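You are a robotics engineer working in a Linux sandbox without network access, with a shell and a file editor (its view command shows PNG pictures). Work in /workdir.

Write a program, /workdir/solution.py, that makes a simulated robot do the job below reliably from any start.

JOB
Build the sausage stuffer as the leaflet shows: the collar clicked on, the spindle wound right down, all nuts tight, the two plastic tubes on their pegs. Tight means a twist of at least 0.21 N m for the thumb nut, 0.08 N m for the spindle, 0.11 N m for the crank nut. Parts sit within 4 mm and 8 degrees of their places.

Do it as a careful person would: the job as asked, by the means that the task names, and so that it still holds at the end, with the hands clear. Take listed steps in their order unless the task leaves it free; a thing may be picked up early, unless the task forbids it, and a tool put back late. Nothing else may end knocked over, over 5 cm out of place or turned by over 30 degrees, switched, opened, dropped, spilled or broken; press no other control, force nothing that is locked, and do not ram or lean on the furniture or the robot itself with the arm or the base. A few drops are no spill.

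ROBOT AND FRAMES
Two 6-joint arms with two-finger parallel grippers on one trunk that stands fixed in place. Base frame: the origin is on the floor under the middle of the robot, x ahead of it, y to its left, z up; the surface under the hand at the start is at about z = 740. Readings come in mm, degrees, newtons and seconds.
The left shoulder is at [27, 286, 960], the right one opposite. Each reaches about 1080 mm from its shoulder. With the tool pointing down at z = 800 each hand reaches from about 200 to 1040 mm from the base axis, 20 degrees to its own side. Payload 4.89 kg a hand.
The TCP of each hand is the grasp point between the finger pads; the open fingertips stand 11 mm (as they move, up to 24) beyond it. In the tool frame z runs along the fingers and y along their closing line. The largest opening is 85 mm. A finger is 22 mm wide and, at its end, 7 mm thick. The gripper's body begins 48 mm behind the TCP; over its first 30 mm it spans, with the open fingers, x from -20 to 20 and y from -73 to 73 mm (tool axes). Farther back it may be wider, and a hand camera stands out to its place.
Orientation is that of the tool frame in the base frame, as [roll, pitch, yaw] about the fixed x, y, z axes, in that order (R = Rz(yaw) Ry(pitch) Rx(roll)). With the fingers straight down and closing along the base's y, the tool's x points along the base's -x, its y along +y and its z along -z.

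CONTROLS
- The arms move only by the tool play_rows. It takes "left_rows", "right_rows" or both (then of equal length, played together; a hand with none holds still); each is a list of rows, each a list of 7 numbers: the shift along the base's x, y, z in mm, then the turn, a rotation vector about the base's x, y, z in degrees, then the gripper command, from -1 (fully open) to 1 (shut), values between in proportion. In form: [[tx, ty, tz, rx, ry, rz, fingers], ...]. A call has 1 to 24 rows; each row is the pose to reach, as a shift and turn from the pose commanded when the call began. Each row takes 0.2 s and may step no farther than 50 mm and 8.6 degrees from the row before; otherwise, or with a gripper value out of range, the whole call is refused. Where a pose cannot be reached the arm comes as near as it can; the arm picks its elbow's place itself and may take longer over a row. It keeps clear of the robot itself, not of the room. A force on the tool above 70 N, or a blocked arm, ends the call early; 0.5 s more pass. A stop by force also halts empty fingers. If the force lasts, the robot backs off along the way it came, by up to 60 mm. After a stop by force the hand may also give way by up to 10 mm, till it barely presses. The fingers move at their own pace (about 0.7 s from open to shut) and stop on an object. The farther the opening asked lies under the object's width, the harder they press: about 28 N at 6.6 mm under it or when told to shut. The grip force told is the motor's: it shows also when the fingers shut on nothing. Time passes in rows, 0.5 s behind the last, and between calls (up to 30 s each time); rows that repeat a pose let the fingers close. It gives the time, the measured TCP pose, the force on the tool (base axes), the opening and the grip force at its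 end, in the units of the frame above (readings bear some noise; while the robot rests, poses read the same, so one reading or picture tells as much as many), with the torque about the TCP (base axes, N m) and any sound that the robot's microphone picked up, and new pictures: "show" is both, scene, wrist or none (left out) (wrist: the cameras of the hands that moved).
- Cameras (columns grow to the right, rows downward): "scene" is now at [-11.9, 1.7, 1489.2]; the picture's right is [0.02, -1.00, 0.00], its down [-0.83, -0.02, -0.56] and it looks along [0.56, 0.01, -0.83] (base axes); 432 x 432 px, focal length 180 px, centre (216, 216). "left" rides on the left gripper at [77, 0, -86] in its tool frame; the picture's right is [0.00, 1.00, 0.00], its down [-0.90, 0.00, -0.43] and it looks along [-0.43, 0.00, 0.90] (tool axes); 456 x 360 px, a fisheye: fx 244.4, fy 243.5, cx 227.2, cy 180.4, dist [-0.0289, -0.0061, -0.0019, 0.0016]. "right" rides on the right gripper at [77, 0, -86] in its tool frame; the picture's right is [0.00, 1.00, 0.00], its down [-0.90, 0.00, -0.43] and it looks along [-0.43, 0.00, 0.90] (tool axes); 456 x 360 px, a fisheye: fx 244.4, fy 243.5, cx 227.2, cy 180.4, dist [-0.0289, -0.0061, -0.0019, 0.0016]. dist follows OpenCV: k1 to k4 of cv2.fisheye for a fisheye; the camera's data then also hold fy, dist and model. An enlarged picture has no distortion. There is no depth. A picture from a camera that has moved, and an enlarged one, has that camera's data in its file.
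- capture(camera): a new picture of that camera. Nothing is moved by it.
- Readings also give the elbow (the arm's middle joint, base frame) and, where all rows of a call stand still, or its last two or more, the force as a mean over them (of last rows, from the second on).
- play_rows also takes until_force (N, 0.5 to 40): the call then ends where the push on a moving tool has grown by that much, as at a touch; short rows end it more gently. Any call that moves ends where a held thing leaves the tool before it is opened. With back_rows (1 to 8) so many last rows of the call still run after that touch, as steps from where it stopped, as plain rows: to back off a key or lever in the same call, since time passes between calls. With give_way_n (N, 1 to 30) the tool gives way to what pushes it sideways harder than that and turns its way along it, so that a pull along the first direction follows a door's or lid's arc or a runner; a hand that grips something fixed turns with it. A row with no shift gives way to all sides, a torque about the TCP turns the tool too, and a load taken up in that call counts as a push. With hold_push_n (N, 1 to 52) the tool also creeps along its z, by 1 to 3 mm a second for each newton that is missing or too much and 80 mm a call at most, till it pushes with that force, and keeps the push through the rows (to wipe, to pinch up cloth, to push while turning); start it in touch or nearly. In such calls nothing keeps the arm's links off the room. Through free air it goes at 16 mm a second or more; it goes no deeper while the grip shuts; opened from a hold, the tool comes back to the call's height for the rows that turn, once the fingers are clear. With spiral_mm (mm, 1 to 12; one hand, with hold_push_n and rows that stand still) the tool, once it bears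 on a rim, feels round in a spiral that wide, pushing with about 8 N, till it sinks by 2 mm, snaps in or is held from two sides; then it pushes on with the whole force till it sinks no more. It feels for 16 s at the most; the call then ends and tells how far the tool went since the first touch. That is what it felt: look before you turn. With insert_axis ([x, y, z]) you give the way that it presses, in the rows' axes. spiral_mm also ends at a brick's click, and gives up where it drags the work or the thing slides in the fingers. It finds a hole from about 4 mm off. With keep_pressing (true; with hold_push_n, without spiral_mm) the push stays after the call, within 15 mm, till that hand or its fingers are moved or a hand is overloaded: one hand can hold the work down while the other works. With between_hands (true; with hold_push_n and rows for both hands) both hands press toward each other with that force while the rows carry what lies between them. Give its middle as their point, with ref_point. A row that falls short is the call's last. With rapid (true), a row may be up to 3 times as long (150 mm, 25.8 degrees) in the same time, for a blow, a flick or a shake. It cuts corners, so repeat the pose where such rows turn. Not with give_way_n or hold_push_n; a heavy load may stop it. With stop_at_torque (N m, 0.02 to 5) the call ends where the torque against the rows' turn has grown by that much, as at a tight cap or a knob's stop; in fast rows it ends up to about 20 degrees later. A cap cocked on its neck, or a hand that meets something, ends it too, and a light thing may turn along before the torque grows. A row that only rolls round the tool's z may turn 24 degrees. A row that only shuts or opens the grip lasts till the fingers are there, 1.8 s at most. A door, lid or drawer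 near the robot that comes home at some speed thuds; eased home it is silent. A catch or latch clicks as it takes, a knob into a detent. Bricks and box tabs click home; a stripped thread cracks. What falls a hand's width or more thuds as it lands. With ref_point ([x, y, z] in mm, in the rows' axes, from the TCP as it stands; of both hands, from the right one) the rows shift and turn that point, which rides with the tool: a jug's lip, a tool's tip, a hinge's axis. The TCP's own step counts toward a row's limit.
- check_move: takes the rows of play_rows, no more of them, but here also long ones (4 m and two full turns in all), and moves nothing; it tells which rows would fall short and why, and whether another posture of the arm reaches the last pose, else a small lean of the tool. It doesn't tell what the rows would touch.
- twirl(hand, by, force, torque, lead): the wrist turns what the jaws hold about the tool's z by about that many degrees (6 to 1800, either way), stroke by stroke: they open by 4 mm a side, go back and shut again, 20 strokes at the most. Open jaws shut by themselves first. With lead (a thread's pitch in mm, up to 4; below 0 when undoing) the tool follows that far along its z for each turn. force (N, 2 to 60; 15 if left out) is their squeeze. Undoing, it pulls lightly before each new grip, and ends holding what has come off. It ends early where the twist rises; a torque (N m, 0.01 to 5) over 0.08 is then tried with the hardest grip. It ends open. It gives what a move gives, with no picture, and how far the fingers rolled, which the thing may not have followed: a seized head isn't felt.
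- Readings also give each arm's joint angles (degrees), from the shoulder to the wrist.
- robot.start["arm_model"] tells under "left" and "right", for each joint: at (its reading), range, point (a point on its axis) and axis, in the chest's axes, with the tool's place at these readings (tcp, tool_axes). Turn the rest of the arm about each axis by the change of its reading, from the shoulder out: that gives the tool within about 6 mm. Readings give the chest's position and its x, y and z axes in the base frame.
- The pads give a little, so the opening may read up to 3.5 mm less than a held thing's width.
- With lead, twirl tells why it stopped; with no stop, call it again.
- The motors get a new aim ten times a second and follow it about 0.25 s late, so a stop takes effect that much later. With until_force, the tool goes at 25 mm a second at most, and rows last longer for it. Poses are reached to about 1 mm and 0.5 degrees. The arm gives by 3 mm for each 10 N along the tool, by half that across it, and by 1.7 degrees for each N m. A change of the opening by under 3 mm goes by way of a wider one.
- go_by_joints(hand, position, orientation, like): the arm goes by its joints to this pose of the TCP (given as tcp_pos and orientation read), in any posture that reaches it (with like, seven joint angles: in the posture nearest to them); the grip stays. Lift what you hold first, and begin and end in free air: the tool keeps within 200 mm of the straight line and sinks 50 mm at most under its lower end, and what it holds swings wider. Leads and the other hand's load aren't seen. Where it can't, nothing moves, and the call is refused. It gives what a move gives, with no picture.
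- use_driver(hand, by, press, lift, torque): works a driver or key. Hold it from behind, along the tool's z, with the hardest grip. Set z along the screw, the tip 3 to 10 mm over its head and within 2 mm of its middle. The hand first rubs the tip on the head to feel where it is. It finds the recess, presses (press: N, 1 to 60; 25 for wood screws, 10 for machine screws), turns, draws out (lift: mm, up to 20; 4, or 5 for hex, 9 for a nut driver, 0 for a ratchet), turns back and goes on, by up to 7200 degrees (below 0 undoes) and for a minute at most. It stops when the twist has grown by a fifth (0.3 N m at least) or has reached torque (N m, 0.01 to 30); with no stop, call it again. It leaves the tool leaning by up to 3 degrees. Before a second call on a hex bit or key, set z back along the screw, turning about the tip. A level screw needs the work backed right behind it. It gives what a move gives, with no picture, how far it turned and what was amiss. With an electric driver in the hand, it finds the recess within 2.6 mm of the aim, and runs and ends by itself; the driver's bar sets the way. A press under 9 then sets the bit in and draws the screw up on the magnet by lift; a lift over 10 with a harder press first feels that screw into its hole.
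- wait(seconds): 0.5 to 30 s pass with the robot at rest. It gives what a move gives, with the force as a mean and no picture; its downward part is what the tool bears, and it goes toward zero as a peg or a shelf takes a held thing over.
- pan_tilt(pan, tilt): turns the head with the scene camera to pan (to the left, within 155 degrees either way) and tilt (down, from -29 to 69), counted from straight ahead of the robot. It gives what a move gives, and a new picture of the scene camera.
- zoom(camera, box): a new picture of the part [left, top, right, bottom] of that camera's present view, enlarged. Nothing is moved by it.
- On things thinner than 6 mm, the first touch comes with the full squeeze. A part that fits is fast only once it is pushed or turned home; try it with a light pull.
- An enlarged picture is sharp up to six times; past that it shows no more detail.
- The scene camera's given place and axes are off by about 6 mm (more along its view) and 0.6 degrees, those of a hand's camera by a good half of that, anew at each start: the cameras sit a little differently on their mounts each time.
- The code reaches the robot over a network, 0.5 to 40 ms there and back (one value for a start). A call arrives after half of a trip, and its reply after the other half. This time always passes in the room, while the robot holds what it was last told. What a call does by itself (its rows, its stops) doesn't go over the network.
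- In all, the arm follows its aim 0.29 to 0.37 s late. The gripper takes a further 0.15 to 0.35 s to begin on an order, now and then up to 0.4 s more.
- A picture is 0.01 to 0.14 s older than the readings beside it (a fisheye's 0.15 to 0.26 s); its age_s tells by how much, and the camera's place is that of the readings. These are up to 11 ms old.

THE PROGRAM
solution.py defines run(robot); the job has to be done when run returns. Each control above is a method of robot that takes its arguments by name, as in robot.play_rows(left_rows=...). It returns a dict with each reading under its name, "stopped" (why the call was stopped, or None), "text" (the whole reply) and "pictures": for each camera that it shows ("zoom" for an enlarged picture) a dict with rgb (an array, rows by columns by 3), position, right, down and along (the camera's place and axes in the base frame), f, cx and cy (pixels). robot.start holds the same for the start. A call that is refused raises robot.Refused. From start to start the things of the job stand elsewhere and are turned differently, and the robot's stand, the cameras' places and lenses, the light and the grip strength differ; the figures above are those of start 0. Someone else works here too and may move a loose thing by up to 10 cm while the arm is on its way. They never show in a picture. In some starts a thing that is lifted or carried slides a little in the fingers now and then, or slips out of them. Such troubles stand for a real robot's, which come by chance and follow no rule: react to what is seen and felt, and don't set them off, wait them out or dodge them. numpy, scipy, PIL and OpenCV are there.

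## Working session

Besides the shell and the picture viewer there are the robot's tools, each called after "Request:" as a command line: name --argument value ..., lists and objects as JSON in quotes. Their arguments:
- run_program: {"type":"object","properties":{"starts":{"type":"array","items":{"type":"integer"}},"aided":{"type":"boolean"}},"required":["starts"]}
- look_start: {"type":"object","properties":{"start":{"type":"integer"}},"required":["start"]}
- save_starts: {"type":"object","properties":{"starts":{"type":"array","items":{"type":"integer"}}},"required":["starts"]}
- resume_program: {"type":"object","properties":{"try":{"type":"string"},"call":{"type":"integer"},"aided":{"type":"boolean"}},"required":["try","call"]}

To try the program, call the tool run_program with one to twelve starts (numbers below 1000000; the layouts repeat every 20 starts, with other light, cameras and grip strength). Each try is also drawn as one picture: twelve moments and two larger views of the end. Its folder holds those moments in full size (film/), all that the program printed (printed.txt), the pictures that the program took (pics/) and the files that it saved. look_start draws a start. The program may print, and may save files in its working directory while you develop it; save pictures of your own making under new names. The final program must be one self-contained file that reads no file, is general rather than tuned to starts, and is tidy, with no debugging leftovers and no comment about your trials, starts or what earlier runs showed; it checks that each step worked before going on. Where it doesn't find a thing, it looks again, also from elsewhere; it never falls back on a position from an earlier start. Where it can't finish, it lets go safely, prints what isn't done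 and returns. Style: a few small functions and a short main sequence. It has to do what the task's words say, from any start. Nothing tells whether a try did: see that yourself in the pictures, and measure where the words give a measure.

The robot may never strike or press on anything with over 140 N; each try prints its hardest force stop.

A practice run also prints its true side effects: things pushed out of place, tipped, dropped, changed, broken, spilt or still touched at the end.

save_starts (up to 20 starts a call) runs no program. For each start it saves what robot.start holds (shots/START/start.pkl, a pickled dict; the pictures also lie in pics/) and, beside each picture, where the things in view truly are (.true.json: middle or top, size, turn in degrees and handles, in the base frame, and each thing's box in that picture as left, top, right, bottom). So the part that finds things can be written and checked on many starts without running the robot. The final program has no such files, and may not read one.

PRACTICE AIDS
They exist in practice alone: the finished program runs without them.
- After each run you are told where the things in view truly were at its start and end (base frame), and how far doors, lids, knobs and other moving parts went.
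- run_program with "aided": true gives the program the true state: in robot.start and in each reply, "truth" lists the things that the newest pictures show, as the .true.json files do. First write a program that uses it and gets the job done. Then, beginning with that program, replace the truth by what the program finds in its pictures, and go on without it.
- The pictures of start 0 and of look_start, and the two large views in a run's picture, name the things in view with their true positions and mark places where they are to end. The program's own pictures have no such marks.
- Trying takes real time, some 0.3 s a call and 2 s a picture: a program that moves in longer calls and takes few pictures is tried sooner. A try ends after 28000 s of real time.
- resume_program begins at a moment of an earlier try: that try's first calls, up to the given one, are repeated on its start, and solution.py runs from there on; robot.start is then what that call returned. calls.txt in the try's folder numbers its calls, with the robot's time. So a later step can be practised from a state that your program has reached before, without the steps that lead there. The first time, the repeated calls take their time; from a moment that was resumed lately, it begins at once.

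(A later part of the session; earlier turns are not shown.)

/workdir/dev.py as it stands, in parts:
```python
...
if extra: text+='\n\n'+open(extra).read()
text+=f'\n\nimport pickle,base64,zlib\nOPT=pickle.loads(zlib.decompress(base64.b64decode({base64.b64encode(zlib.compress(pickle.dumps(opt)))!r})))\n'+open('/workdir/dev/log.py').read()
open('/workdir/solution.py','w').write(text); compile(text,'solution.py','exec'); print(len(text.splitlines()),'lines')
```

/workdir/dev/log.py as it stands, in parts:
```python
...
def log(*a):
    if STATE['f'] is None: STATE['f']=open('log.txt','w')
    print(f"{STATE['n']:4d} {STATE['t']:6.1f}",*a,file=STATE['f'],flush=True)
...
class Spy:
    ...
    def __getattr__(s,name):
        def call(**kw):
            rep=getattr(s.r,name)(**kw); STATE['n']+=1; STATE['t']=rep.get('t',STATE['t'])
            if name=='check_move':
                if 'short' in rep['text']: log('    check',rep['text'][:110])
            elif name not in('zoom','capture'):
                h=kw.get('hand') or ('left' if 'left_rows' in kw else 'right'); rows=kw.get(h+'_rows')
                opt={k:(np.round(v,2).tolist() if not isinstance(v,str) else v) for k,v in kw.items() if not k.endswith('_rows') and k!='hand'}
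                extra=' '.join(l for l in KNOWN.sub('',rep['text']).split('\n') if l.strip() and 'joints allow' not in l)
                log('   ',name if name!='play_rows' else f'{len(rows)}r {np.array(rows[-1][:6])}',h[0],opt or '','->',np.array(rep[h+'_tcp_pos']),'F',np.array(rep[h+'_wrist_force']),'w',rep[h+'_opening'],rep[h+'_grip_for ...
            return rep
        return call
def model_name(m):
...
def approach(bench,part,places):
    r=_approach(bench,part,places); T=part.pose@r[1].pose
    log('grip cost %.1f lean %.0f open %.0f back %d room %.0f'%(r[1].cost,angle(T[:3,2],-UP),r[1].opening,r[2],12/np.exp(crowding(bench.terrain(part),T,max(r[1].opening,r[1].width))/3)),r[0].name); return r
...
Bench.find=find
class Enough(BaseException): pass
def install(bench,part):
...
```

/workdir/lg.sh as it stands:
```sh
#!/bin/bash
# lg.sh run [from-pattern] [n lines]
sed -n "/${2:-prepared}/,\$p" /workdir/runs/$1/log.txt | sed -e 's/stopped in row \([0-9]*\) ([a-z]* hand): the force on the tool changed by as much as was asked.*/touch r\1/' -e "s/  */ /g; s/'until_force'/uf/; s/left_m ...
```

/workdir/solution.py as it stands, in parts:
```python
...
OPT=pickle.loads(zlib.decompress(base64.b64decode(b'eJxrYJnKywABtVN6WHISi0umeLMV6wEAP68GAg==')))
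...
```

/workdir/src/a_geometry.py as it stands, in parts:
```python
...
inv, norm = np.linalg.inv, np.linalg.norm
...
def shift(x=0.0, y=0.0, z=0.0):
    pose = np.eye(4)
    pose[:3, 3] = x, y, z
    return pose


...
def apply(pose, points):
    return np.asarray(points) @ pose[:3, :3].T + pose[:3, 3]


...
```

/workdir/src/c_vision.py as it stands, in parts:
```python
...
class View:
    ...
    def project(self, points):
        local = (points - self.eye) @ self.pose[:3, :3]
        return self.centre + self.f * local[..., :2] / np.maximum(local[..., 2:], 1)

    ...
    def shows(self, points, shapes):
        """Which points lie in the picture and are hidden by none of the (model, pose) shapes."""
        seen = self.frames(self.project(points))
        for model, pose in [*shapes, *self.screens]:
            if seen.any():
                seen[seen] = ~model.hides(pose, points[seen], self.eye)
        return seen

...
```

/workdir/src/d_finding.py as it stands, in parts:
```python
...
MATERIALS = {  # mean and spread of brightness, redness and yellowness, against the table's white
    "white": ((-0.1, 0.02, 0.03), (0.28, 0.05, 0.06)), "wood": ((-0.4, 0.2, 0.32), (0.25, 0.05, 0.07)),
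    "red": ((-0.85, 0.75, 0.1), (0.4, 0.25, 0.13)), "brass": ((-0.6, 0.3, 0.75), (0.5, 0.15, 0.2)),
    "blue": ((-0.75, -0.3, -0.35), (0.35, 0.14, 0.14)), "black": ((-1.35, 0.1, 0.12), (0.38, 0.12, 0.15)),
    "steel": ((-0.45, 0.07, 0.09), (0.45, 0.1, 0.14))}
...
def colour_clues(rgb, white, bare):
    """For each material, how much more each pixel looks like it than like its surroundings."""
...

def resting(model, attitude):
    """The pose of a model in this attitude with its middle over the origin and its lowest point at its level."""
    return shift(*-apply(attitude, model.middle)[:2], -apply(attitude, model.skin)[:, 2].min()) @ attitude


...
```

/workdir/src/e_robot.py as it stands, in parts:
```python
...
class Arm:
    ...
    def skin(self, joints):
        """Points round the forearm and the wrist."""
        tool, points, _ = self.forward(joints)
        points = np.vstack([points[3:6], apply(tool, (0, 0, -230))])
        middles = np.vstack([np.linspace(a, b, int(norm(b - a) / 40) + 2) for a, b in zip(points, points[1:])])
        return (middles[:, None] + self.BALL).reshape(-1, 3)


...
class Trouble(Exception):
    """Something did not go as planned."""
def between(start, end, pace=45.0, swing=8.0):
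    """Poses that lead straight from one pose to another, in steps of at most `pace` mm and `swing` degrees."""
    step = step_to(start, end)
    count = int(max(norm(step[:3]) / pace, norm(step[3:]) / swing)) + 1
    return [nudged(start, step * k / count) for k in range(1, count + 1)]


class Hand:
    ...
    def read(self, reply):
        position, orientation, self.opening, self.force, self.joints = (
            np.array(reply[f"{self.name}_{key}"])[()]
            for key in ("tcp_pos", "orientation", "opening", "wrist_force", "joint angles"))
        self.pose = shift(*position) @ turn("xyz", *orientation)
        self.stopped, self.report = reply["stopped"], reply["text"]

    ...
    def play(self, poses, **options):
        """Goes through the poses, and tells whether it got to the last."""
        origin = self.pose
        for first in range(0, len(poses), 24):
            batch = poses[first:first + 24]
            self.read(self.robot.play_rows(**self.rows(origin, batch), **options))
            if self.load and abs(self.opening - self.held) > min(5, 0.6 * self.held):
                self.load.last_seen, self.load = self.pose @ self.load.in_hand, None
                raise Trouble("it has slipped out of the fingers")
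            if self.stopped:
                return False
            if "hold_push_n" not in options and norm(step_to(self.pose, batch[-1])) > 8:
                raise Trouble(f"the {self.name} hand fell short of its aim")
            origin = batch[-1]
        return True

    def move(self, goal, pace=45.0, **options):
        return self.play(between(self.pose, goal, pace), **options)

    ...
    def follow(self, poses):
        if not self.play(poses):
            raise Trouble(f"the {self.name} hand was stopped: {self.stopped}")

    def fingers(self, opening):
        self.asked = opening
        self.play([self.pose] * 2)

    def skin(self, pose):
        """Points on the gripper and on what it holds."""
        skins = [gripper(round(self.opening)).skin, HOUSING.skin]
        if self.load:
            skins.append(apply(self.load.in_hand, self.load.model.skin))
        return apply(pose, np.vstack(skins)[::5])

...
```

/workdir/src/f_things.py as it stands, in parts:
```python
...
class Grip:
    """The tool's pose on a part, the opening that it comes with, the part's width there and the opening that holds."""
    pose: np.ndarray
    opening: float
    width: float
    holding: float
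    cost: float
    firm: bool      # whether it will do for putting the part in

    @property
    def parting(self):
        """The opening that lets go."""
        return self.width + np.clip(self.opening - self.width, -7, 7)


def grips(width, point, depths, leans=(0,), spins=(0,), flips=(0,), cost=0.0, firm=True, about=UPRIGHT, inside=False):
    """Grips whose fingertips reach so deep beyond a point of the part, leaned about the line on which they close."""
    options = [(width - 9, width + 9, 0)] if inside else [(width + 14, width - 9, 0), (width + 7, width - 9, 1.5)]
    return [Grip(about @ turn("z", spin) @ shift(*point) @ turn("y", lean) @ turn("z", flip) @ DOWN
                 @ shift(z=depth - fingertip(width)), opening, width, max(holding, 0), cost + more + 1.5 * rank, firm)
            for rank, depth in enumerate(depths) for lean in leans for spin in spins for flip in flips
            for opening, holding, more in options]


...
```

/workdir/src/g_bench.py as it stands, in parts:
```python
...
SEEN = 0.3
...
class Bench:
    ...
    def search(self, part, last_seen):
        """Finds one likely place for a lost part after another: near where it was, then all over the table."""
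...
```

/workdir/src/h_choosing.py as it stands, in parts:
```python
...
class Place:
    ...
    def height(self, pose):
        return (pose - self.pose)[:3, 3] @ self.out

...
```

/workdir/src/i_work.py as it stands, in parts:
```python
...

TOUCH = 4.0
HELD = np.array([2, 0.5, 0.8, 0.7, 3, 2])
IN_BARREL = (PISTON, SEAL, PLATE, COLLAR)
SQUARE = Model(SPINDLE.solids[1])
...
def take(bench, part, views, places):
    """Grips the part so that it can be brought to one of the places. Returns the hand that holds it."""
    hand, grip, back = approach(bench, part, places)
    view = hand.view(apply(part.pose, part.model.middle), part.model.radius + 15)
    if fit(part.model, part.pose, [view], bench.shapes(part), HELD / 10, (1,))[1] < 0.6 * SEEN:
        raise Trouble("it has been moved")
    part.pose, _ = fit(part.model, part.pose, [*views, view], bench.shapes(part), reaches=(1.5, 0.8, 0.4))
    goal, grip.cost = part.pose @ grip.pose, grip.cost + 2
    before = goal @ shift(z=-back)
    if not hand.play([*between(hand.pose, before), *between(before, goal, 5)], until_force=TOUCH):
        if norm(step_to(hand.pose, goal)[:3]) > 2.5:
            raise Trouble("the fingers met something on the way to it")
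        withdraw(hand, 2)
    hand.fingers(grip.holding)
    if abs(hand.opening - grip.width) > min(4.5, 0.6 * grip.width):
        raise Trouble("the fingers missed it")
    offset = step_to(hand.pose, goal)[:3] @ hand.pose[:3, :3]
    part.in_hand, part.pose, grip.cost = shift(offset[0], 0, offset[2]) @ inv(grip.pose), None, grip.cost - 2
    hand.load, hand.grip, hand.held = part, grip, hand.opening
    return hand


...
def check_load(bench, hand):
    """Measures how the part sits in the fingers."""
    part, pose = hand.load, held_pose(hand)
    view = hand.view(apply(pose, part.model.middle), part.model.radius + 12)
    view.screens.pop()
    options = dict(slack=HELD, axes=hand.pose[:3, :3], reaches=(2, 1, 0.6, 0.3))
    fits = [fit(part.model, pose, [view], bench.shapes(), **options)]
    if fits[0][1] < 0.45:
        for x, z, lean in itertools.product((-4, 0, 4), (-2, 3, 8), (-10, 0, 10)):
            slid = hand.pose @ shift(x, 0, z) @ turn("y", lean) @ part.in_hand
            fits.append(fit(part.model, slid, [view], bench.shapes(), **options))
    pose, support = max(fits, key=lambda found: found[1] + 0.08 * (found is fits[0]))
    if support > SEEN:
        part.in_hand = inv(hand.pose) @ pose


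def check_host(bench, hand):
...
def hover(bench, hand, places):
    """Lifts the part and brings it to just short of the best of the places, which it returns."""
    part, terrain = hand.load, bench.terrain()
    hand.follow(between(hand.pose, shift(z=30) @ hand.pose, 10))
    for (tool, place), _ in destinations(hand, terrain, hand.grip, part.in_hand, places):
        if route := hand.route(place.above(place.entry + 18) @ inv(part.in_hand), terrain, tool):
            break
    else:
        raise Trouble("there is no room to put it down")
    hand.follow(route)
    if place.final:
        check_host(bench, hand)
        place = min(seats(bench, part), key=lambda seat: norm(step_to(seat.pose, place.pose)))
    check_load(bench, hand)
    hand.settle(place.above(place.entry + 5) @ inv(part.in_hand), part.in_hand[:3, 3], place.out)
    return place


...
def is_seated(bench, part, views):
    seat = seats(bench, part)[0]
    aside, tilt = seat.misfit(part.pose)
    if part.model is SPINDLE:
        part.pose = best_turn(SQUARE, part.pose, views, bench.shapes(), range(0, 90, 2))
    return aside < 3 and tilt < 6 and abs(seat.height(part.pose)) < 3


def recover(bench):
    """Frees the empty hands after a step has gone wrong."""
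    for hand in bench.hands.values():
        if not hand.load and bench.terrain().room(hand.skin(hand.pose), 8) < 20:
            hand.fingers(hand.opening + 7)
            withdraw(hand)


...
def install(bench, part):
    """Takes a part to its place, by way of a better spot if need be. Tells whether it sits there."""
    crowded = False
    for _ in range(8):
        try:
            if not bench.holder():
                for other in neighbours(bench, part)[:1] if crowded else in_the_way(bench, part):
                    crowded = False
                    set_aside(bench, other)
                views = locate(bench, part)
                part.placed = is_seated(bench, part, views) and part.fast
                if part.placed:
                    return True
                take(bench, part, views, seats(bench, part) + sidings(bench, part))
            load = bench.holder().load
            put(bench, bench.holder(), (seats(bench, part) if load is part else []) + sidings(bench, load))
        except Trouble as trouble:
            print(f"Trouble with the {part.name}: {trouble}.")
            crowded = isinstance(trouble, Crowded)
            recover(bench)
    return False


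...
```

```bash
cd /workdir; python3 - <<'EOF'
import re
def sub(f,a,b,n=1):
    s=open(f).read(); assert s.count(a)>=1,(f,a); open(f,'w').write(s.replace(a,b))
f='src/f_things.py'
sub(f,'''    @property
    def parting(self):''','''    @property
    def inside(self):
        """Whether the fingers spread inside the part; their tips then give way, so the opening tells nothing."""
        return self.opening < self.width

    @property
    def parting(self):''')
sub(f,"[(width - 9, width + 9, 0)] if inside","[(width - 9, width + 7, 0)] if inside")
f='src/i_work.py'
sub(f,"    if abs(hand.opening - grip.width) > min(4.5, 0.6 * grip.width):","    if not grip.inside and abs(hand.opening - grip.width) > min(4.5, 0.6 * grip.width):")
sub(f,'''    if support > SEEN:
        part.in_hand = inv(hand.pose) @ pose
''','''    if support > SEEN and coloured(part.model, pose, [view], [], hand.white):
        part.in_hand = inv(hand.pose) @ pose
    elif hand.grip.inside:
        hand.lose()
''')
sub(f,'''    hand.follow(between(hand.pose, shift(z=30) @ hand.pose, 10))
''','''    hand.follow(between(hand.pose, shift(z=30) @ hand.pose, 10))
    check_load(bench, hand)
''')
sub(f,"            hand.fingers(hand.opening + 7)\n","            hand.fingers(hand.grip.parting if hand.grip else hand.opening)\n")
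sub(f,"    hand, grip, back = approach(bench, part, places)\n","    hand, grip, back = approach(bench, part, places)\n    hand.grip = grip\n")
sub(f,"    hand.load, hand.grip, hand.held = part, grip, hand.opening","    hand.load, hand.held = part, hand.opening")
sub(f,"    return aside < 3 and tilt < 6 and abs(seat.height(part.pose)) < 3","    return aside < 3.5 and tilt < 6 and abs(seat.height(part.pose) - 1) < 3")
f='src/e_robot.py'
sub(f,'''                self.load.last_seen, self.load = self.pose @ self.load.in_hand, None
                raise Trouble("it has slipped out of the fingers")
''','''                self.lose()
''')
sub(f,'''    def move(self, goal''','''    def lose(self):
        self.load.last_seen, self.load = self.pose @ self.load.in_hand, None
        raise Trouble("it has slipped out of the fingers")

    def move(self, goal''')
f='src/d_finding.py'
sub(f,'''def resting(model, attitude):''','''def coloured(model, pose, views, others, white):
    """Whether the views show the colours of the model where it would be."""
    votes = []
    for view in views:
        chosen = np.arange(0, len(model.skin), len(model.skin) // 600 + 1)
        chosen = chosen[view.shows(apply(pose, model.skin[chosen]), [(model, pose), *others])]
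        columns, rows = np.rint(view.project(apply(pose, model.skin[chosen]))).astype(int).T
        materials = [list(MATERIALS).index(colour) for colour in model.colours[chosen]]
        votes += list(colour_clues(view.rgb, white, True)[materials, rows, columns])
    return len(votes) > 0 and np.mean(votes) > -0.75


def resting(model, attitude):''')
f='src/g_bench.py'
sub(f,'''        if support > SEEN:
            part.pose = pose
        return support > SEEN
''','''        if support > SEEN and coloured(part.model, pose, views, others, hand.white):
            part.pose = pose
            return True
        return False
''')
f='dev/log.py'
sub(f,"    return r\n_prepare=prepare","    return r or OPT.get('goon',False)\n_prepare=prepare")
sub(f,"class Enough(BaseException)","""_coloured=coloured
def coloured(*a):
    r=_coloured(*a)
    if not r: log('NOT COLOURED')
    return r
class Enough(BaseException)""")
EOF
sed -i 's/for _ in range(8):\n        try/X/' src/i_work.py; grep -n "range(8)" src/i_work.py; grep -n "fingers rolled\|fingers_rolled" -r runs/019_start2/*.txt | head -3 | cut -c1-600
```

```text
182:    for _ in range(8):
232:    for _ in range(8):
runs/019_start2/log.txt:310: 251  795.6     twirl r {'by': 720, 'force': 15, 'lead': 2, 'torque': 0.3} -> [498.6  46.8 927.8] F [0.4 0.8 0.7] w 44.1 0.0  fingers rolled: 720.0 strokes: 5
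runs/019_start2/log.txt:313: 252  848.5     twirl r {'by': 720, 'force': 15, 'lead': 2, 'torque': 0.3} -> [498.6  47.1 926. ] F [ 0.   0.1 -0.1] w 44.1 0.2  fingers rolled: 720.0 strokes: 5
runs/019_start2/log.txt:316: 253  898.8     twirl r {'by': 720, 'force': 15, 'lead': 2, 'torque': 0.3} -> [499.   47.3 924. ] F [-0.9  1.2  0.8] w 42.4 0.0 STOP the twist at the wrist rose to the torque asked for fingers rolled: 483.0 strokes: 5
```

```bash
cd /workdir; python3 - <<'EOF'
def sub(f,a,b,n=1):
    s=open(f).read(); assert s.count(a)>=1,(f,a); open(f,'w').write(s.replace(a,b))
f='src/i_work.py'
sub(f,"    crowded = False\n    for _ in range(8):","    crowded = False\n    for _ in range(ATTEMPTS):")
sub(f,"TOUCH = 4.0\n","TOUCH = 4.0\nATTEMPTS = 8\n")
f='dev/log.py'
sub(f,"            if name=='check_move':","""            if name=='twirl' and 'fingers rolled' not in rep:
                log('KEYS',list(rep)); rep['fingers rolled']=float(re.search(r'fingers rolled: (\\S+)',rep['text'])[1])
            if name=='check_move':""")
sub(f,"class Enough(BaseException)","ATTEMPTS=OPT.get('attempts',ATTEMPTS)\nclass Enough(BaseException)")
EOF
python3 dev.py goon=1 attempts=4
```

```text
1724 lines
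```

Request:
run_program --starts '[1,3,15,2,4,5,9,14]'

```text
start 1: the program ran to its end; ended at 2392 s after 850 calls; force stops 0; side effects: none; picture: runs/022_start1/film.png
truly, at the start (base frame, mm): stuffer base middle [664.0, -137.0, 825.0], turned -87.0 degrees; stuffer barrel middle [722.0, 66.0, 790.0], turned -87.0 degrees; steel tube middle [535.0, 26.0, 766.0], turned -87.0 degrees; locking fork middle [644.0, 52.0, 777.0], turned -87.0 degrees; piston middle [728.0, 216.0, 794.0], turned -87.0 degrees; piston seal middle [512.0, 227.0, 760.0], turned 85.0 degrees; seal plate middle [624.0, 211.0, 765.0], turned -87.0 degrees; stuffer bridge middle [685.0, -370.0, 765.0], turned -90.0 degrees; spacer middle [760.0, -300.0, 810.0], turned -90.0 degrees; washer middle [615.0, -300.0, 757.0], turned -90.0 degrees; white tube middle [761.0, -410.0, 790.0], turned 40.0 degrees; spacer middle [760.0, -355.0, 810.0], turned -90.0 degrees; washer middle [615.0, -355.0, 757.0], turned -90.0 degrees; black tube middle [729.0, -495.0, 790.0], turned -13.0 degrees; crank middle [837.0, -529.0, 763.0], turned 100.0 degrees; stem collar middle [476.0, 86.0, 755.0], turned -15.0 degrees
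truly, at the end (base frame, mm): stuffer base middle [664.0, -137.0, 825.0], turned -87.0 degrees; stuffer barrel middle [651.0, -138.0, 798.0], turned -89.0 degrees; steel tube middle [570.0, -139.0, 773.0], turned -89.0 degrees; locking fork middle [606.0, -140.0, 785.0], turned -87.0 degrees; piston middle [664.0, -138.0, 806.0], turned 180.0 degrees; piston seal middle [664.0, -138.0, 772.0], turned 78.0 degrees; seal plate middle [663.0, -137.0, 786.0], turned -7.0 degrees; stuffer bridge middle [665.0, -137.0, 890.0], turned -87.0 degrees; spacer middle [660.0, -63.0, 818.0], turned -88.0 degrees; washer middle [660.0, -63.0, 894.0], turned -64.0 degrees; white tube middle [594.0, -67.0, 798.0], turned 45.0 degrees; spacer middle [668.0, -210.0, 818.0], turned -87.0 degrees; washer middle [668.0, -211.0, 894.0], turned -89.0 degrees; black tube middle [601.0, -213.0, 798.0], turned -10.0 degrees; crank middle [533.0, -394.0, 771.0], turned 104.0 degrees; stem collar middle [664.0, -138.0, 802.0], turned -8.0 degrees
Trouble with the collar: there is no room to grip it.
Trouble with the collar: there is no room to grip it.
Trouble with the collar: there is no room to grip it.
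Not done: collar, crank
t 2392 cpu 355

start 3: the simulator could not run this start; take another

start 15: the program ran to its end; ended at 2356 s after 802 calls; force stops 0; side effects: none; picture: runs/022_start15/film.png
truly, at the start (base frame, mm): stuffer base middle [568.0, -139.0, 825.0], turned -91.0 degrees; stuffer barrel middle [634.0, 70.0, 790.0], turned -90.0 degrees; steel tube middle [444.0, 40.0, 766.0], turned -90.0 degrees; locking fork middle [555.0, 60.0, 777.0], turned -90.0 degrees; piston middle [647.0, 220.0, 794.0], turned -90.0 degrees; piston seal middle [379.0, 202.0, 754.0], turned -120.0 degrees; seal plate middle [463.0, 317.0, 753.0], turned 96.0 degrees; stuffer bridge middle [516.0, -584.0, 749.0], turned 7.0 degrees; spacer middle [660.0, -300.0, 810.0], turned -90.0 degrees; washer middle [515.0, -300.0, 757.0], turned -90.0 degrees; white tube middle [668.0, -413.0, 790.0], turned -155.0 degrees; spacer middle [660.0, -355.0, 810.0], turned -90.0 degrees; washer middle [515.0, -355.0, 757.0], turned -90.0 degrees; black tube middle [660.0, -510.0, 790.0], turned -90.0 degrees; crank middle [392.0, -309.0, 771.0], turned 179.0 degrees; stem collar middle [426.0, 91.0, 755.0], turned 116.0 degrees
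truly, at the end (base frame, mm): stuffer base middle [568.0, -139.0, 825.0], turned -91.0 degrees; stuffer barrel middle [556.0, -139.0, 798.0], turned -89.0 degrees; steel tube middle [475.0, -140.0, 773.0], turned -89.0 degrees; locking fork middle [511.0, -139.0, 785.0], turned -91.0 degrees; piston middle [569.0, -140.0, 806.0], turned -180.0 degrees; piston seal middle [437.0, 528.0, 744.0], turned -106.0 degrees; seal plate middle [463.0, 317.0, 753.0], turned 96.0 degrees; stuffer bridge middle [568.0, -140.0, 890.0], turned 89.0 degrees; spacer middle [569.0, -66.0, 818.0], turned -69.0 degrees; washer middle [520.0, -300.0, 757.0], turned -89.0 degrees; white tube middle [494.0, 125.0, 790.0], turned -156.0 degrees; spacer middle [566.0, -213.0, 818.0], turned -88.0 degrees; washer middle [515.0, -363.0, 755.0], turned -72.0 degrees; black tube middle [429.0, -401.0, 790.0], turned -92.0 degrees; crank middle [447.0, -326.0, 771.0], turned 166.0 degrees; stem collar middle [426.0, 91.0, 755.0], turned 116.0 degrees
Trouble with the piston: it has been moved.
Trouble with the seal: there is no room to put it down.
Trouble with the seal: there is no room to put it down.
Trouble with the seal: there is no room to put it down.
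Trouble with the seal: there is no room to put it down.
Trouble with the seal plate: there is no room to put it down.
Trouble with the seal plate: there is no room to put it down.
Trouble with the seal plate: there is no room to put it down.
Trouble with the seal plate: there is no room to put it down.
Trouble with the collar: there is no room to put it down.
Trouble with the collar: there is no room to put it down.
Trouble with the collar: there is no room to put it down.
Trouble with the collar: there is no room to put it down.
Trouble with the spacer: there is no room to put it down.
Trouble with the spacer: there is no room to put it down.
Trouble with the bridge: there is no room to grip it.
Trouble with the bridge: there is no room to grip it.
Trouble with the bridge: there is no room to grip it.
Trouble with the washer: there is no room to grip it.
Trouble with the washer: the fingers missed it.
Trouble with the washer: there is no room to grip it.
Trouble with the washer: the fingers missed it.
Trouble with the washer: there is no room to grip it.
Trouble with the washer: the fingers missed it.
Trouble with the washer: there is no room to grip it.
Trouble with the washer: the fingers missed it.
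Trouble with the thumb nut: there is no room to grip it.
Trouble with the thumb nut: there is no room to grip it.
Trouble with the thumb nut: there is no room to grip it.
Trouble with the thumb nut: there is no room to grip it.
Trouble with the thumb nut: there is no room to grip it.
Trouble with the thumb nut: there is no room to grip it.
Trouble with the spindle: there is no room to grip it.
Trouble with the spindle: there is no room to grip it.
Trouble with the spindle: there is no room to grip it.
Trouble with the crank: it has slipped out of the fingers.
CRASH TypeError("'NoneType' object is not subscriptable") [('run', 1718), ('run', 1600), ('install', 1697), ('install', 1561), ('in_the_way', 1320), ('seats', 1224)]
t 2356 cpu 336

start 2: the program ran to its end; ended at 580 s after 323 calls; force stops 0; side effects: stuffer seal is still touched; picture: runs/022_start2/film.png
truly, at the start (base frame, mm): stuffer base middle [501.0, -27.0, 825.0], turned -89.0 degrees; stuffer barrel middle [584.0, 170.0, 790.0], turned -90.0 degrees; steel tube middle [394.0, 140.0, 766.0], turned -90.0 degrees; locking fork middle [505.0, 160.0, 777.0], turned -90.0 degrees; piston middle [597.0, 320.0, 794.0], turned -90.0 degrees; piston seal middle [323.0, 316.0, 755.0], turned 103.0 degrees; seal plate middle [493.0, 320.0, 765.0], turned -90.0 degrees; stuffer bridge middle [535.0, -270.0, 765.0], turned -90.0 degrees; spacer middle [610.0, -200.0, 810.0], turned -90.0 degrees; washer middle [465.0, -200.0, 757.0], turned -90.0 degrees; white tube middle [582.0, -392.0, 790.0], turned 9.0 degrees; spacer middle [610.0, -255.0, 810.0], turned -90.0 degrees; washer middle [465.0, -255.0, 757.0], turned -90.0 degrees; black tube middle [644.0, -420.0, 790.0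], turned -46.0 degrees; crank middle [547.0, -468.0, 765.0], turned -9.0 degrees; stem collar middle [483.0, 247.0, 755.0], turned -49.0 degrees
truly, at the end (base frame, mm): stuffer base middle [501.0, -27.0, 825.0], turned -89.0 degrees; stuffer barrel middle [489.0, -27.0, 798.0], turned -90.0 degrees; steel tube middle [408.0, -27.0, 773.0], turned -91.0 degrees; locking fork middle [443.0, -28.0, 785.0], turned -89.0 degrees; piston middle [501.0, -26.0, 806.0], turned -177.0 degrees; piston seal middle [568.0, 222.0, 1427.0], turned 122.0 degrees; seal plate middle [493.0, 320.0, 765.0], turned -90.0 degrees; stuffer bridge middle [535.0, -270.0, 765.0], turned -90.0 degrees; spacer middle [610.0, -200.0, 810.0], turned -90.0 degrees; washer middle [465.0, -200.0, 757.0], turned -90.0 degrees; white tube middle [582.0, -392.0, 790.0], turned 9.0 degrees; spacer middle [610.0, -255.0, 810.0], turned -90.0 degrees; washer middle [465.0, -255.0, 757.0], turned -90.0 degrees; black tube middle [644.0, -420.0, 790.0], turned -46.0 degrees; crank middle [547.0, -468.0, 765.0], turned -9.0 degrees; stem collar middle [483.0, 247.0, 755.0], turned -49.0 degrees
 the left hand fell short of its aim.
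Trouble with the washer: the left hand fell short of its aim.
Trouble with the washer: the left hand fell short of its aim.
Trouble with the washer: the left hand fell short of its aim.
Trouble with the washer: the left hand fell short of its aim.
Trouble with the washer: the left hand fell short of its aim.
Trouble with the washer: the left hand fell short of its aim.
Trouble with the washer: the left hand fell short of its aim.
Trouble with the washer: the left hand fell short of its aim.
Trouble with the thumb nut: the left hand fell short of its aim.
Trouble with the thumb nut: the left hand fell short of its aim.
Trouble with the thumb nut: the left hand fell short of its aim.
Trouble with the thumb nut: the left hand fell short of its aim.
Trouble with the thumb nut: the left hand fell short of its aim.
Trouble with the thumb nut: the left hand fell short of its aim.
Trouble with the thumb nut: the left hand fell short of its aim.
Trouble with the thumb nut: the left hand fell short of its aim.
Trouble with the spindle: the left hand fell short of its aim.
Trouble with the spindle: the left hand fell short of its aim.
Trouble with the spindle: the left hand fell short of its aim.
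Trouble with the spindle: the left hand fell short of its aim.
Trouble with the crank: the left hand fell short of its aim.
Trouble with the crank: the left hand fell short of its aim.
Trouble with the crank: the left hand fell short of its aim.
Trouble with the crank: the left hand fell short of its aim.
Trouble with the crank nut: the left hand fell short of its aim.
Trouble with the crank nut: the left hand fell short of its aim.
Trouble with the crank nut: the left hand fell short of its aim.
Trouble with the crank nut: the left hand fell short of its aim.
Trouble with the white tube: the left hand fell short of its aim.
Trouble with the white tube: the left hand fell short of its aim.
Trouble with the white tube: the left hand fell short of its aim.
Trouble with the white tube: the left hand fell short of its aim.
Trouble with the black tube: the left hand fell short of its aim.
Trouble with the black tube: the left hand fell short of its aim.
Trouble with the black tube: the left hand fell short of its aim.
Trouble with the black tube: the left hand fell short of its aim.
CRASH Trouble('the left hand fell short of its aim') [('put', 1522), ('hover', 1675), ('g', 1661), ('hover', 1445), ('follow', 807), ('play', 766)]
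t 580 cpu 195

start 4: the simulator could not run this start; take another

start 5: the simulator could not run this start; take another

start 9: the simulator could not run this start; take another

start 14: the program ran to its end; ended at 555 s after 301 calls; force stops 0; side effects: none; picture: runs/022_start14/film.png
truly, at the start (base frame, mm): stuffer base middle [566.0, -163.0, 825.0], turned -92.0 degrees; stuffer barrel middle [634.0, 20.0, 790.0], turned -90.0 degrees; steel tube middle [444.0, -10.0, 766.0], turned -90.0 degrees; locking fork middle [555.0, 10.0, 777.0], turned -90.0 degrees; piston middle [647.0, 170.0, 794.0], turned -90.0 degrees; piston seal middle [373.0, 228.0, 753.0], turned -50.0 degrees; seal plate middle [502.0, 200.0, 765.0], turned -10.0 degrees; stuffer bridge middle [564.0, -378.0, 765.0], turned 120.0 degrees; spacer middle [660.0, -350.0, 810.0], turned -90.0 degrees; washer middle [515.0, -350.0, 757.0], turned -90.0 degrees; white tube middle [670.0, -527.0, 790.0], turned -104.0 degrees; spacer middle [660.0, -405.0, 810.0], turned -90.0 degrees; washer middle [515.0, -405.0, 757.0], turned -90.0 degrees; black tube middle [703.0, -613.0, 782.0], turned 76.0 degrees; crank middle [517.0, -592.0, 759.0], turned 10.0 degrees; stem collar middle [523.0, 58.0, 755.0], turned 28.0 degrees
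truly, at the end (base frame, mm): stuffer base middle [566.0, -163.0, 825.0], turned -92.0 degrees; stuffer barrel middle [554.0, -162.0, 798.0], turned -91.0 degrees; steel tube middle [473.0, -160.0, 773.0], turned -91.0 degrees; locking fork middle [509.0, -162.0, 785.0], turned -91.0 degrees; piston middle [567.0, -164.0, 806.0], turned -165.0 degrees; piston seal middle [487.0, 569.0, 781.0], turned 95.0 degrees; seal plate middle [502.0, 200.0, 765.0], turned -10.0 degrees; stuffer bridge middle [564.0, -378.0, 765.0], turned 120.0 degrees; spacer middle [660.0, -350.0, 810.0], turned -90.0 degrees; washer middle [515.0, -350.0, 757.0], turned -90.0 degrees; white tube middle [670.0, -527.0, 790.0], turned -104.0 degrees; spacer middle [660.0, -405.0, 810.0], turned -90.0 degrees; washer middle [515.0, -405.0, 757.0], turned -90.0 degrees; black tube middle [703.0, -613.0, 782.0], turned 76.0 degrees; crank middle [517.0, -592.0, 759.0], turned 10.0 degrees; stem collar middle [523.0, 58.0, 755.0], turned 28.0 degrees
 bridge: there is no room to put it down.
Trouble with the washer: there is no room to put it down.
Trouble with the washer: the left hand fell short of its aim.
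Trouble with the washer: the left hand fell short of its aim.
Trouble with the washer: the left hand fell short of its aim.
Trouble with the washer: the left hand fell short of its aim.
Trouble with the washer: the left hand fell short of its aim.
Trouble with the washer: the left hand fell short of its aim.
Trouble with the washer: the left hand fell short of its aim.
Trouble with the thumb nut: the left hand fell short of its aim.
Trouble with the thumb nut: the left hand fell short of its aim.
Trouble with the thumb nut: the left hand fell short of its aim.
Trouble with the thumb nut: the left hand fell short of its aim.
Trouble with the thumb nut: the left hand fell short of its aim.
Trouble with the thumb nut: the left hand fell short of its aim.
Trouble with the thumb nut: the left hand fell short of its aim.
Trouble with the thumb nut: the left hand fell short of its aim.
Trouble with the spindle: the left hand fell short of its aim.
Trouble with the spindle: the left hand fell short of its aim.
Trouble with the spindle: the left hand fell short of its aim.
Trouble with the spindle: the left hand fell short of its aim.
Trouble with the crank: the left hand fell short of its aim.
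Trouble with the crank: the left hand fell short of its aim.
Trouble with the crank: the left hand fell short of its aim.
Trouble with the crank: the left hand fell short of its aim.
Trouble with the crank nut: the left hand fell short of its aim.
Trouble with the crank nut: the left hand fell short of its aim.
Trouble with the crank nut: the left hand fell short of its aim.
Trouble with the crank nut: the left hand fell short of its aim.
Trouble with the white tube: the left hand fell short of its aim.
Trouble with the white tube: the left hand fell short of its aim.
Trouble with the white tube: the left hand fell short of its aim.
Trouble with the white tube: the left hand fell short of its aim.
Trouble with the black tube: the left hand fell short of its aim.
Trouble with the black tube: the left hand fell short of its aim.
Trouble with the black tube: the left hand fell short of its aim.
Trouble with the black tube: the left hand fell short of its aim.
CRASH Trouble('the left hand fell short of its aim') [('put', 1522), ('hover', 1675), ('g', 1661), ('hover', 1445), ('follow', 807), ('play', 766)]
t 555 cpu 194
```

```bash
cd /workdir; grep -E "^ *[0-9]+ +[0-9.]+ (done|FAILED|TROUBLE|NOT|KEYS)" runs/022_start1/log.txt | cut -c1-150; ./lg.sh 022_start1 "===== 4" 105 230 | grep -v "^ *[0-9]* [0-9.]* >"
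```

```text
  94  171.6 done barrel [-0.9  0.2  0. ] tilt 0.2 80s cpu 3
 128  222.8 done steel tube [1.5 1.9 0.1] tilt 3.0 51s cpu 3
 163  269.8 done fork [-0.1 -0.2  0.1] tilt 0.1 47s cpu 3
 195  320.4 done piston [-1.  -1.1  0.8] tilt 0.2 51s cpu 6
 227  370.2 done seal [ 0.  -0.8  0.5] tilt 0.9 50s cpu 4
 295  474.4 done seal plate [-0.1  2.2 -0.4] tilt 0.1 104s cpu 130
 335  583.0 TROUBLE approach there is no room to grip it
 345  621.8 TROUBLE approach there is no room to grip it
 355  663.7 TROUBLE approach there is no room to grip it
 355  663.7 FAILED collar [ 1.2 -0.9 -0.1] tilt 2.2 189s cpu 41
 387  744.5 done spacer [-0.4  0.  -0.1] tilt 0.1 81s cpu 3
 400  773.5 NOT COLOURED
 418  816.0 done spacer [-0.1  0.5 -0.8] tilt 0.1 72s cpu 2
 454  890.1 done bridge [ 0.2 -0.4  0.5] tilt 0.4 74s cpu 3
 486  956.8 done washer [-0.4  0.1 -0. ] tilt 0.7 67s cpu 3
 518 1027.5 done washer [ 0.5 -0.5  0. ] tilt 0.9 71s cpu 4
 555 1259.3 done thumb nut [ 0.3 -0.2 -0. ] tilt 1.7 232s cpu 4
 594 1537.8 done thumb nut [-0.3 -0.2  0.3] tilt 1.9 278s cpu 54
 639 1746.1 done spindle [ 0.8 -0.6 -0.2] tilt 1.1 208s cpu 11
 713 1938.8 FAILED crank [0. 0. 0.] tilt 0.0 193s cpu 10
 780 2236.0 done crank nut [-0.3 -0.2  0.8] tilt 1.0 297s cpu 5
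 814 2309.9 done white tube [0.6 0.2 0.3] tilt 0.1 74s cpu 4
 848 2385.1 done black tube [0.8 0.1 0. ] tilt 0.1 75s cpu 4
 195 320.4 ===== 4 seal
 197 327.7 23r [-172.6 362.5 -65.3 -11.1 -13.1 123.7] l -> [487.5 218.3 918.4] F [ 0.6 0.2 -0.3] w 40.0 0.1 
 200 332.1 18r [ 15.6 31.8 -0.5 -0. 0.2 -89.9] l -> [505.7 250.9 917.9] F [-0.9 -0.1 -0.3] w 40.0 0.1 
 201 332.1 fit#61 measure SEAL sup 0.88 moved [-0.3 0. -0.9 1.2 -0.3 -0.2] at [511.9 227.8 755.1] tilt 10.4
 203 336.2 11r [ 6.6 -33.5 -106. 29.2 10.4 20.1] l -> [511.9 217.5 811.5] F [ 0.4 0.5 -0.4] w 40.0 0.0 
 203 336.2 grip cost 0.0 lean 10 open 41 back 35 room 12 left
 204 336.2 fit#62 take SEAL sup 0.77 moved [-0. 0.1 -0. -0. -0.2 -0. ] at [511.9 228. 755.1] tilt 10.4
 204 336.2 fit#63 take SEAL sup 0.73 moved [-0. 0.1 0. 0.1 -0.1 0.4] at [511.9 227.9 755.1] tilt 10.5
 205 338.9 8r [ 0.2 6.3 -34. -0.1 -0.4 0.4] l {uf: 4.0} -> [511.2 223.4 778.2] F [ 0.6 -0.5 0.3] w 40.0 0.1 
 206 341.7 2r [0. 0. 0. 0. 0. 0.] l -> [511.1 223.2 777.9] F [ 0. 0.7 -0.6] w 57.4 0.1 
 207 343.2 4r [ 0. 0. 30. 0. 0. 0.] l -> [510.5 223.7 808. ] F [ 0.6 -0.4 0. ] w 57.4 0.0 
 208 343.2 fit#64 check_load SEAL sup 0.84 moved [ 0.8 0.2 -0.3 -0.1 -0.4 -0. ] at [510.2 228.4 785.5] tilt 10.3
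 210 348.5 20r [ 153.1 -360.9 73.2 -10.3 0.7 -8.6] l -> [ 664. -137.6 880.1] F [-0.8 0.5 0.5] w 57.4 0.1 
 211 348.5 fit#65 check_host BARREL sup 0.55 moved [ 0.5 -0.4 0. -0. -0. 0.2] at [ 664. -137. 755.4] tilt 0.2
 212 348.5 fit#66 check_load SEAL sup 0.79 moved [ 0.1 -0.2 0.1 0.1 -0. 0. ] at [ 663.5 -137.1 857. ] tilt 0.4
 213 350.0 2r [ -0.1 0.6 -11.8 0. 0. 0. ] l -> [ 664.3 -136.7 869.2] F [-0.8 -0.5 0.3] w 57.4 0.1 
 214 350.8 1r [-0.4 -0.3 -0.9 0. 0. 0. ] l -> [ 664.2 -137.9 867.6] F [-0.3 0.4 -0.7] w 57.4 0.0 
 215 351.6 1r [-0.3 0.9 0.7 0. 0. 0. ] l -> [ 663.1 -136.7 867.9] F [-0.1 -0.2 0.2] w 57.4 0.1 
 216 352.4 1r [ 0.8 -0.3 0.4 0. 0. 0. ] l -> [ 664.1 -137.1 868.7] F [-1. 1.1 0. ] w 57.4 0.2 
 216 352.4 place [ 663.4 -136.6 766.7] final lean 0 misfit 0.2 0.4
 217 354.5 7r [ 0. 0. -9.4 0. 0. 0. ] l {uf: 4.0} -> [ 664.3 -137.6 859. ] F [ 0.8 -0.6 -0.4] w 57.4 0.2 
 218 356.3 6r [ 0. 0. -25.7 0. 0. 0. ] l {uf: 4.0} -> [ 664. -137. 834.] F [0.1 0.4 0.7] w 57.4 0.2 
 219 357.7 4r [ 0. 0. -5.7 0. 0. 0. ] l {uf: 4.0} -> [ 664.6 -137.4 829.2] F [-1.8 -0.7 2.2] w 56.7 0.1 
 219 357.7 fed to 39.4
 220 359.8 2r [0. 0. 0. 0. 0. 0.] l -> [ 664.8 -136.9 828.2] F [-0.3 0. 0.1] w 42.4 0.0 
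 221 361.0 3r [ 0.1 -0.1 35. 0. 0. 0. ] l -> [ 665.3 -137.7 863.3] F [ 0.5 -0.1 1.2] w 42.4 0.0 
 223 364.9 16r [11.7 5.4 66.5 -2.9 -8.3 74.4] l -> [ 676. -132. 929.7] F [ 1.1 0.4 -0.8] w 42.4 0.1 
 226 370.2 22r [ -15.7 -18.5 0.1 0.3 0. -120.2] l -> [ 660.1 -149.5 929.9] F [-0.9 -0.4 0.1] w 42.4 0.1 
 227 370.2 fit#67 measure SEAL sup 0.74 moved [ 0. -0.8 0.5 0.6 0.6 0.4] at [ 663.5 -137.3 767.2] tilt 0.9
 227 370.2 fit#68 measure SEAL sup 0.73 moved [ 0. -0.8 -3.5 0.8 0.8 1.3] at [ 663.5 -137.3 767.2] tilt 1.1
 227 370.2 fit#69 measure SEAL sup 0.40 moved [ 0.1 -0.4 -2.2 2.7 -1.6 -1.1] at [ 663.6 -137. 772.5] tilt 3.2
 227 370.2 fit#70 measure SEAL sup 0.21 moved [ 0.1 0. -8.2 -2.8 -2.6 0.5] at [ 663.5 -136.5 797. ] tilt 3.8
 227 370.2 done seal [ 0. -0.8 0.5] tilt 0.9 50s cpu 4
 227 370.2 ===== 5 seal plate
 229 376.6 23r [-57.5 350.5 -7.6 -10.9 -13.7 126.5] l -> [602.2 201.6 923.5] F [-0.7 0.6 -0.2] w 42.4 0.2 
 232 381.0 18r [ 12. 30.6 -1.2 -0.4 0.1 -89.9] l -> [615. 230.8 921.1] F [ 0.6 -0.1 0.1] w 42.4 0.1 
 233 381.0 fit#71 measure PLATE sup 0.66 moved [ 0. 0.2 -1.9 -0.1 -0.2 -0.1] at [623.9 211. 755.4] tilt 0.4
 235 385.5 15r [ 9.4 -19.7 -98.1 13. 19.4 61.8] l -> [624.5 211.2 822.6] F [ 0.6 -0.3 0.5] w 42.4 0.1 
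 235 385.5 grip cost 0.0 lean 0 open 42 back 35 room 12 left
 236 385.5 fit#72 take PLATE sup 0.83 moved [-0.2 -0. 0. -0. -0.1 0. ] at [623.7 211. 755.4] tilt 0.3
 236 385.5 fit#73 take PLATE sup 0.60 moved [-0.1 -0. -0.1 -0.1 -0.1 0. ] at [623.8 211. 755.3] tilt 0.3
 237 388.2 8r [ -0.5 -0.2 -34.7 0.1 0. 0.4] l {uf: 4.0} -> [623.9 211.3 787.5] F [-0.3 0.7 0.6] w 42.4 0.0 
 238 389.6 2r [0. 0. 0. 0. 0. 0.] l -> [623.8 211.3 787.6] F [-0.8 -0.3 0.2] w 27.4 24.6 
 239 391.1 4r [ 0. 0. 30. 0. 0. 0.] l -> [624.3 211.3 818.1] F [ 0.3 -0.1 -1.4] w 27.4 24.2 
 240 391.1 fit#74 check_load PLATE sup 0.52 moved [ 0.9 0.3 -0.8 -0.3 0.3 0. ] at [623.5 211.5 786.6] tilt 0.5
 242 394.0 9r [ -65.4 -104.9 -17.5 -0.1 -0.5 2.3] l -> [559. 107.6 800.8] F [-0.9 -0.1 -1.4] w 27.4 24.4 
 243 394.0 fit#75 check_load PLATE sup 0.46 moved [ 0. -0.2 0.1 0.2 -0.8 0. ] at [558.3 107.5 769.3] tilt 0.6
 244 395.3 2r [ 0.4 -1.1 -13.2 0.3 0.5 0. ] l -> [559.8 105.6 787.6] F [-0.7 0.4 -0.5] w 27.4 23.9 
 245 396.2 1r [-0.5 0.7 0. 0. 0. 0. ] l -> [558.7 105.9 787.4] F [ 0.2 0. -1.1] w 27.4 24.6 
 246 397.0 1r [0.6 0.5 0.2 0. 0. 0. ] l -> [558.7 105.6 788.1] F [ 0.5 0.2 -0.5] w 27.4 23.9 
 247 397.8 1r [ 0.6 0.8 -0.5 0. 0. 0. ] l -> [559.9 106.6 787.7] F [ 0. 0.2 -0.7] w 27.4 24.3 
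 248 398.6 1r [-0.6 -0.2 -0.1 0. 0. 0. ] l -> [559. 106.7 787.4] F [ 0.9 0. -1.9] w 27.4 24.1 
 248 398.6 place [558.4 106.5 747.1] ASIDE 12 lean 0 misfit 0.4 0.2
 249 400.5 6r [ 0. 0. -8.8 0. 0. 0. ] l {uf: 4.0} -> [559.4 106.9 779.6] F [-0.5 0.1 -0.5] w 27.4 24.3 STOP touch r6
 249 400.5 fed to 1.0
 250 402.0 2r [0. 0. 0. 0. 0. 0.] l -> [559.4 106.9 779.6] F [ 0.1 -0.9 -0.6] w 35.3 0.1 
 251 403.2 3r [ 0.2 -0.1 35. 0. 0. 0. ] l -> [560. 105.9 815.6] F [-0.1 0. 0.5] w 35.3 0.0 
 253 407.6 17r [ -6.9 23.6 96.5 -15. -18.7 -76.1] l -> [552.3 129.8 911. ] F [ 0.2 -0.5 -0.1] w 40.5 0.1 
 256 412.0 18r [-16.9 -28.5 1.1 -0. -0.2 90.1] l -> [534.9 102.2 912. ] F [ 1.5 -0.2 -0.8] w 40.5 0.1 
 257 412.0 fit#76 measure PLATE sup 0.62 moved [ 1.4 0.4 -0.3 0. 0.3 0.2] at [559.8 106.9 746.8] tilt 0.3
 259 415.3 9r [ 25.3 4.7 -97.6 -2.6 22. -11.7] l -> [561.5 105.7 814.3] F [ 0.5 -0.2 -0.2] w 42.5 0.1 
 259 415.3 grip cost 0.0 lean 0 open 42 back 35 room 12 left
 260 415.3 fit#77 take PLATE sup 0.85 moved [-0.4 0. -0. -0. -0.1 0. ] at [559.4 106.9 746.8] tilt 0.3
 260 415.3 fit#78 take PLATE sup 0.57 moved [-0.1 0.1 -0.1 -0.2 -0.1 0.2] at [559.7 107. 746.7] tilt 0.3
 261 418.1 9r [ -1.6 1.4 -35. -0.4 0.5 -0.1] l {uf: 4.0} -> [559.6 107.8 780.2] F [ 0.8 0. -0.2] w 42.5 0.1 
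 262 419.6 2r [0. 0. 0. 0. 0. 0.] l -> [559.7 107.7 780.3] F [ 0.1 -0.2 1.3] w 28.0 24.7 
 263 421.1 4r [ 0. 0. 30. 0. 0. 0.] l -> [560.2 106.9 810. ] F [ 0.3 -0.8 -1.6] w 28.0 25.0 
 264 421.1 fit#79 check_load PLATE sup 0.45 moved [ 0.9 0.3 -1. -0.3 -0.4 -0. ] at [559.2 107. 777.4] tilt 0.0
 266 426.6 20r [ 102.5 -243.7 91.4 0. 0. 76.5] l -> [ 662.2 -137.2 901.5] F [-0.4 0.1 -1.2] w 28.0 25.1 
 267 426.6 fit#80 check_host PISTON sup 0.51 moved [ 0.1 -0.9 0. -0. 0. -0. ] at [ 662.5 -138.6 760.1] tilt 0.2
 268 426.6 fit#81 check_load PLATE sup 0.50 moved [ 0.4 -0.3 -0.3 -0. 0.1 0. ] at [ 662. -138.8 869.2] tilt 0.5
 269 428.1 2r [ 0.3 -0. -13.4 0.4 -0.2 -0.1] l -> [ 662.3 -136.1 887.6] F [ 0.2 0.8 -0.8] w 28.0 25.0 
 270 428.9 1r [ 0.2 -1.2 0.5 0. 0. 0. ] l -> [ 662.4 -137. 888. ] F [-0.1 1.1 -0.7] w 28.0 25.2 
 270 428.9 place [ 662.4 -138.6 776.3] final lean 0 misfit 0.3 0.2
 271 430.7 6r [ 0. 0. -8.9 0. 0. 0. ] l {uf: 4.0} -> [ 661.9 -137.2 879.2] F [-1.1 0.2 -0.3] w 28.0 24.7 
 272 433.4 10r [ 0. 0. -47.1 0. 0. 0. ] l {uf: 4.0} -> [ 662.2 -137.3 831.9] F [-0.9 -0.1 -1.3] w 28.0 24.8 
 273 434.8 4r [ 0. 0. -4.8 0. 0. 0. ] l {uf: 4.0} -> [ 662.2 -137.3 827.3] F [ 0.1 -0.4 -0.4] w 28.0 25.0 
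 273 434.8 fed to 18.7
 274 436.2 2r [0. 0. 0. 0. 0. 0.] l -> [ 661.2 -137.3 827.5] F [ 0. 0.3 -0.7] w 34.3 0.1 
 275 437.4 3r [-0. 0.2 35. 0. 0. 0. ] l -> [ 662.2 -136.4 862.4] F [-0.3 -0.4 -0.2] w 34.3 0.1 
 276 437.4 check left hand would fall short: row 14 (row 14: joint 6 at its end (1 is at the shoulder); short by 2.0 mm and 115
 277 437.4 check left hand would fall short: row 14 (row 14: joint 6 at its end (1 is at the shoulder); short by 2.0 mm and 110
 278 437.4 check left hand would fall short: row 15 (row 15: joint 6 at its end (1 is at the shoulder); short by 1.0 mm and 105
```

```bash
cd /workdir; ls runs | tail; ls -la runs/022_start3 runs/022_start4 2>&1 | head -20; free -g; nproc; cat /sys/fs/cgroup/memory.max /sys/fs/cgroup/memory.peak /sys/fs/cgroup/memory.events 2>/dev/null; dmesg 2>/dev/null | tail -5; for s in 1 2 14 15; do ls -l --time-style=full-iso runs/022_start$s/log.txt runs/022_start$s/film.png; done
```

```text
021_start1
021_start2
022_start1
022_start14
022_start15
022_start2
022_start3
022_start4
022_start5
022_start9
runs/022_start3:
total 160
drwxr-xr-x  4 agent agent  4096 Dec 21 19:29 .
drwxr-xr-x 79 agent agent  4096 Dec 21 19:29 ..
drwxr-xr-x  2 agent agent 16384 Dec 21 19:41 .link
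-rw-r--r--  1 agent agent 34418 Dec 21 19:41 log.txt
drwxr-xr-x  2 agent agent  4096 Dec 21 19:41 pics
-rw-r--r--  1 agent agent   125 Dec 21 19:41 printed.txt
-rw-r--r--  1 agent agent 86414 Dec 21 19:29 solution.py

runs/022_start4:
total 156
drwxr-xr-x  4 agent agent  4096 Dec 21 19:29 .
drwxr-xr-x 79 agent agent  4096 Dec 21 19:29 ..
drwxr-xr-x  2 agent agent 16384 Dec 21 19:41 .link
-rw-r--r--  1 agent agent 30492 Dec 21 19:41 log.txt
drwxr-xr-x  2 agent agent  4096 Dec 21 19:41 pics
-rw-r--r--  1 agent agent   214 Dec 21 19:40 printed.txt
-rw-r--r--  1 agent agent 86414 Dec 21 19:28 solution.py
               total        used        free      shared  buff/cache   available
Mem:               3           0           3           0           0           3
Swap:              0           0           0
2
-rw-r--r-- 1 agent agent 1088655 1970-01-01 00:00:00.000000000 +0000 runs/022_start1/film.png
-rw-r--r-- 1 agent agent  130446 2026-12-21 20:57:10.276328419 +0000 runs/022_start1/log.txt
-rw-r--r-- 1 agent agent 1104387 1970-01-01 00:00:00.000000000 +0000 runs/022_start2/film.png
-rw-r--r-- 1 agent agent   58231 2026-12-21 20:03:58.612363578 +0000 runs/022_start2/log.txt
-rw-r--r-- 1 agent agent 1129604 1970-01-01 00:00:00.000000000 +0000 runs/022_start14/film.png
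-rw-r--r-- 1 agent agent   59577 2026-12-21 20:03:25.888363938 +0000 runs/022_start14/log.txt
-rw-r--r-- 1 agent agent 1110307 1970-01-01 00:00:00.000000000 +0000 runs/022_start15/film.png
-rw-r--r-- 1 agent agent  135510 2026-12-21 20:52:17.208331647 +0000 runs/022_start15/log.txt
```

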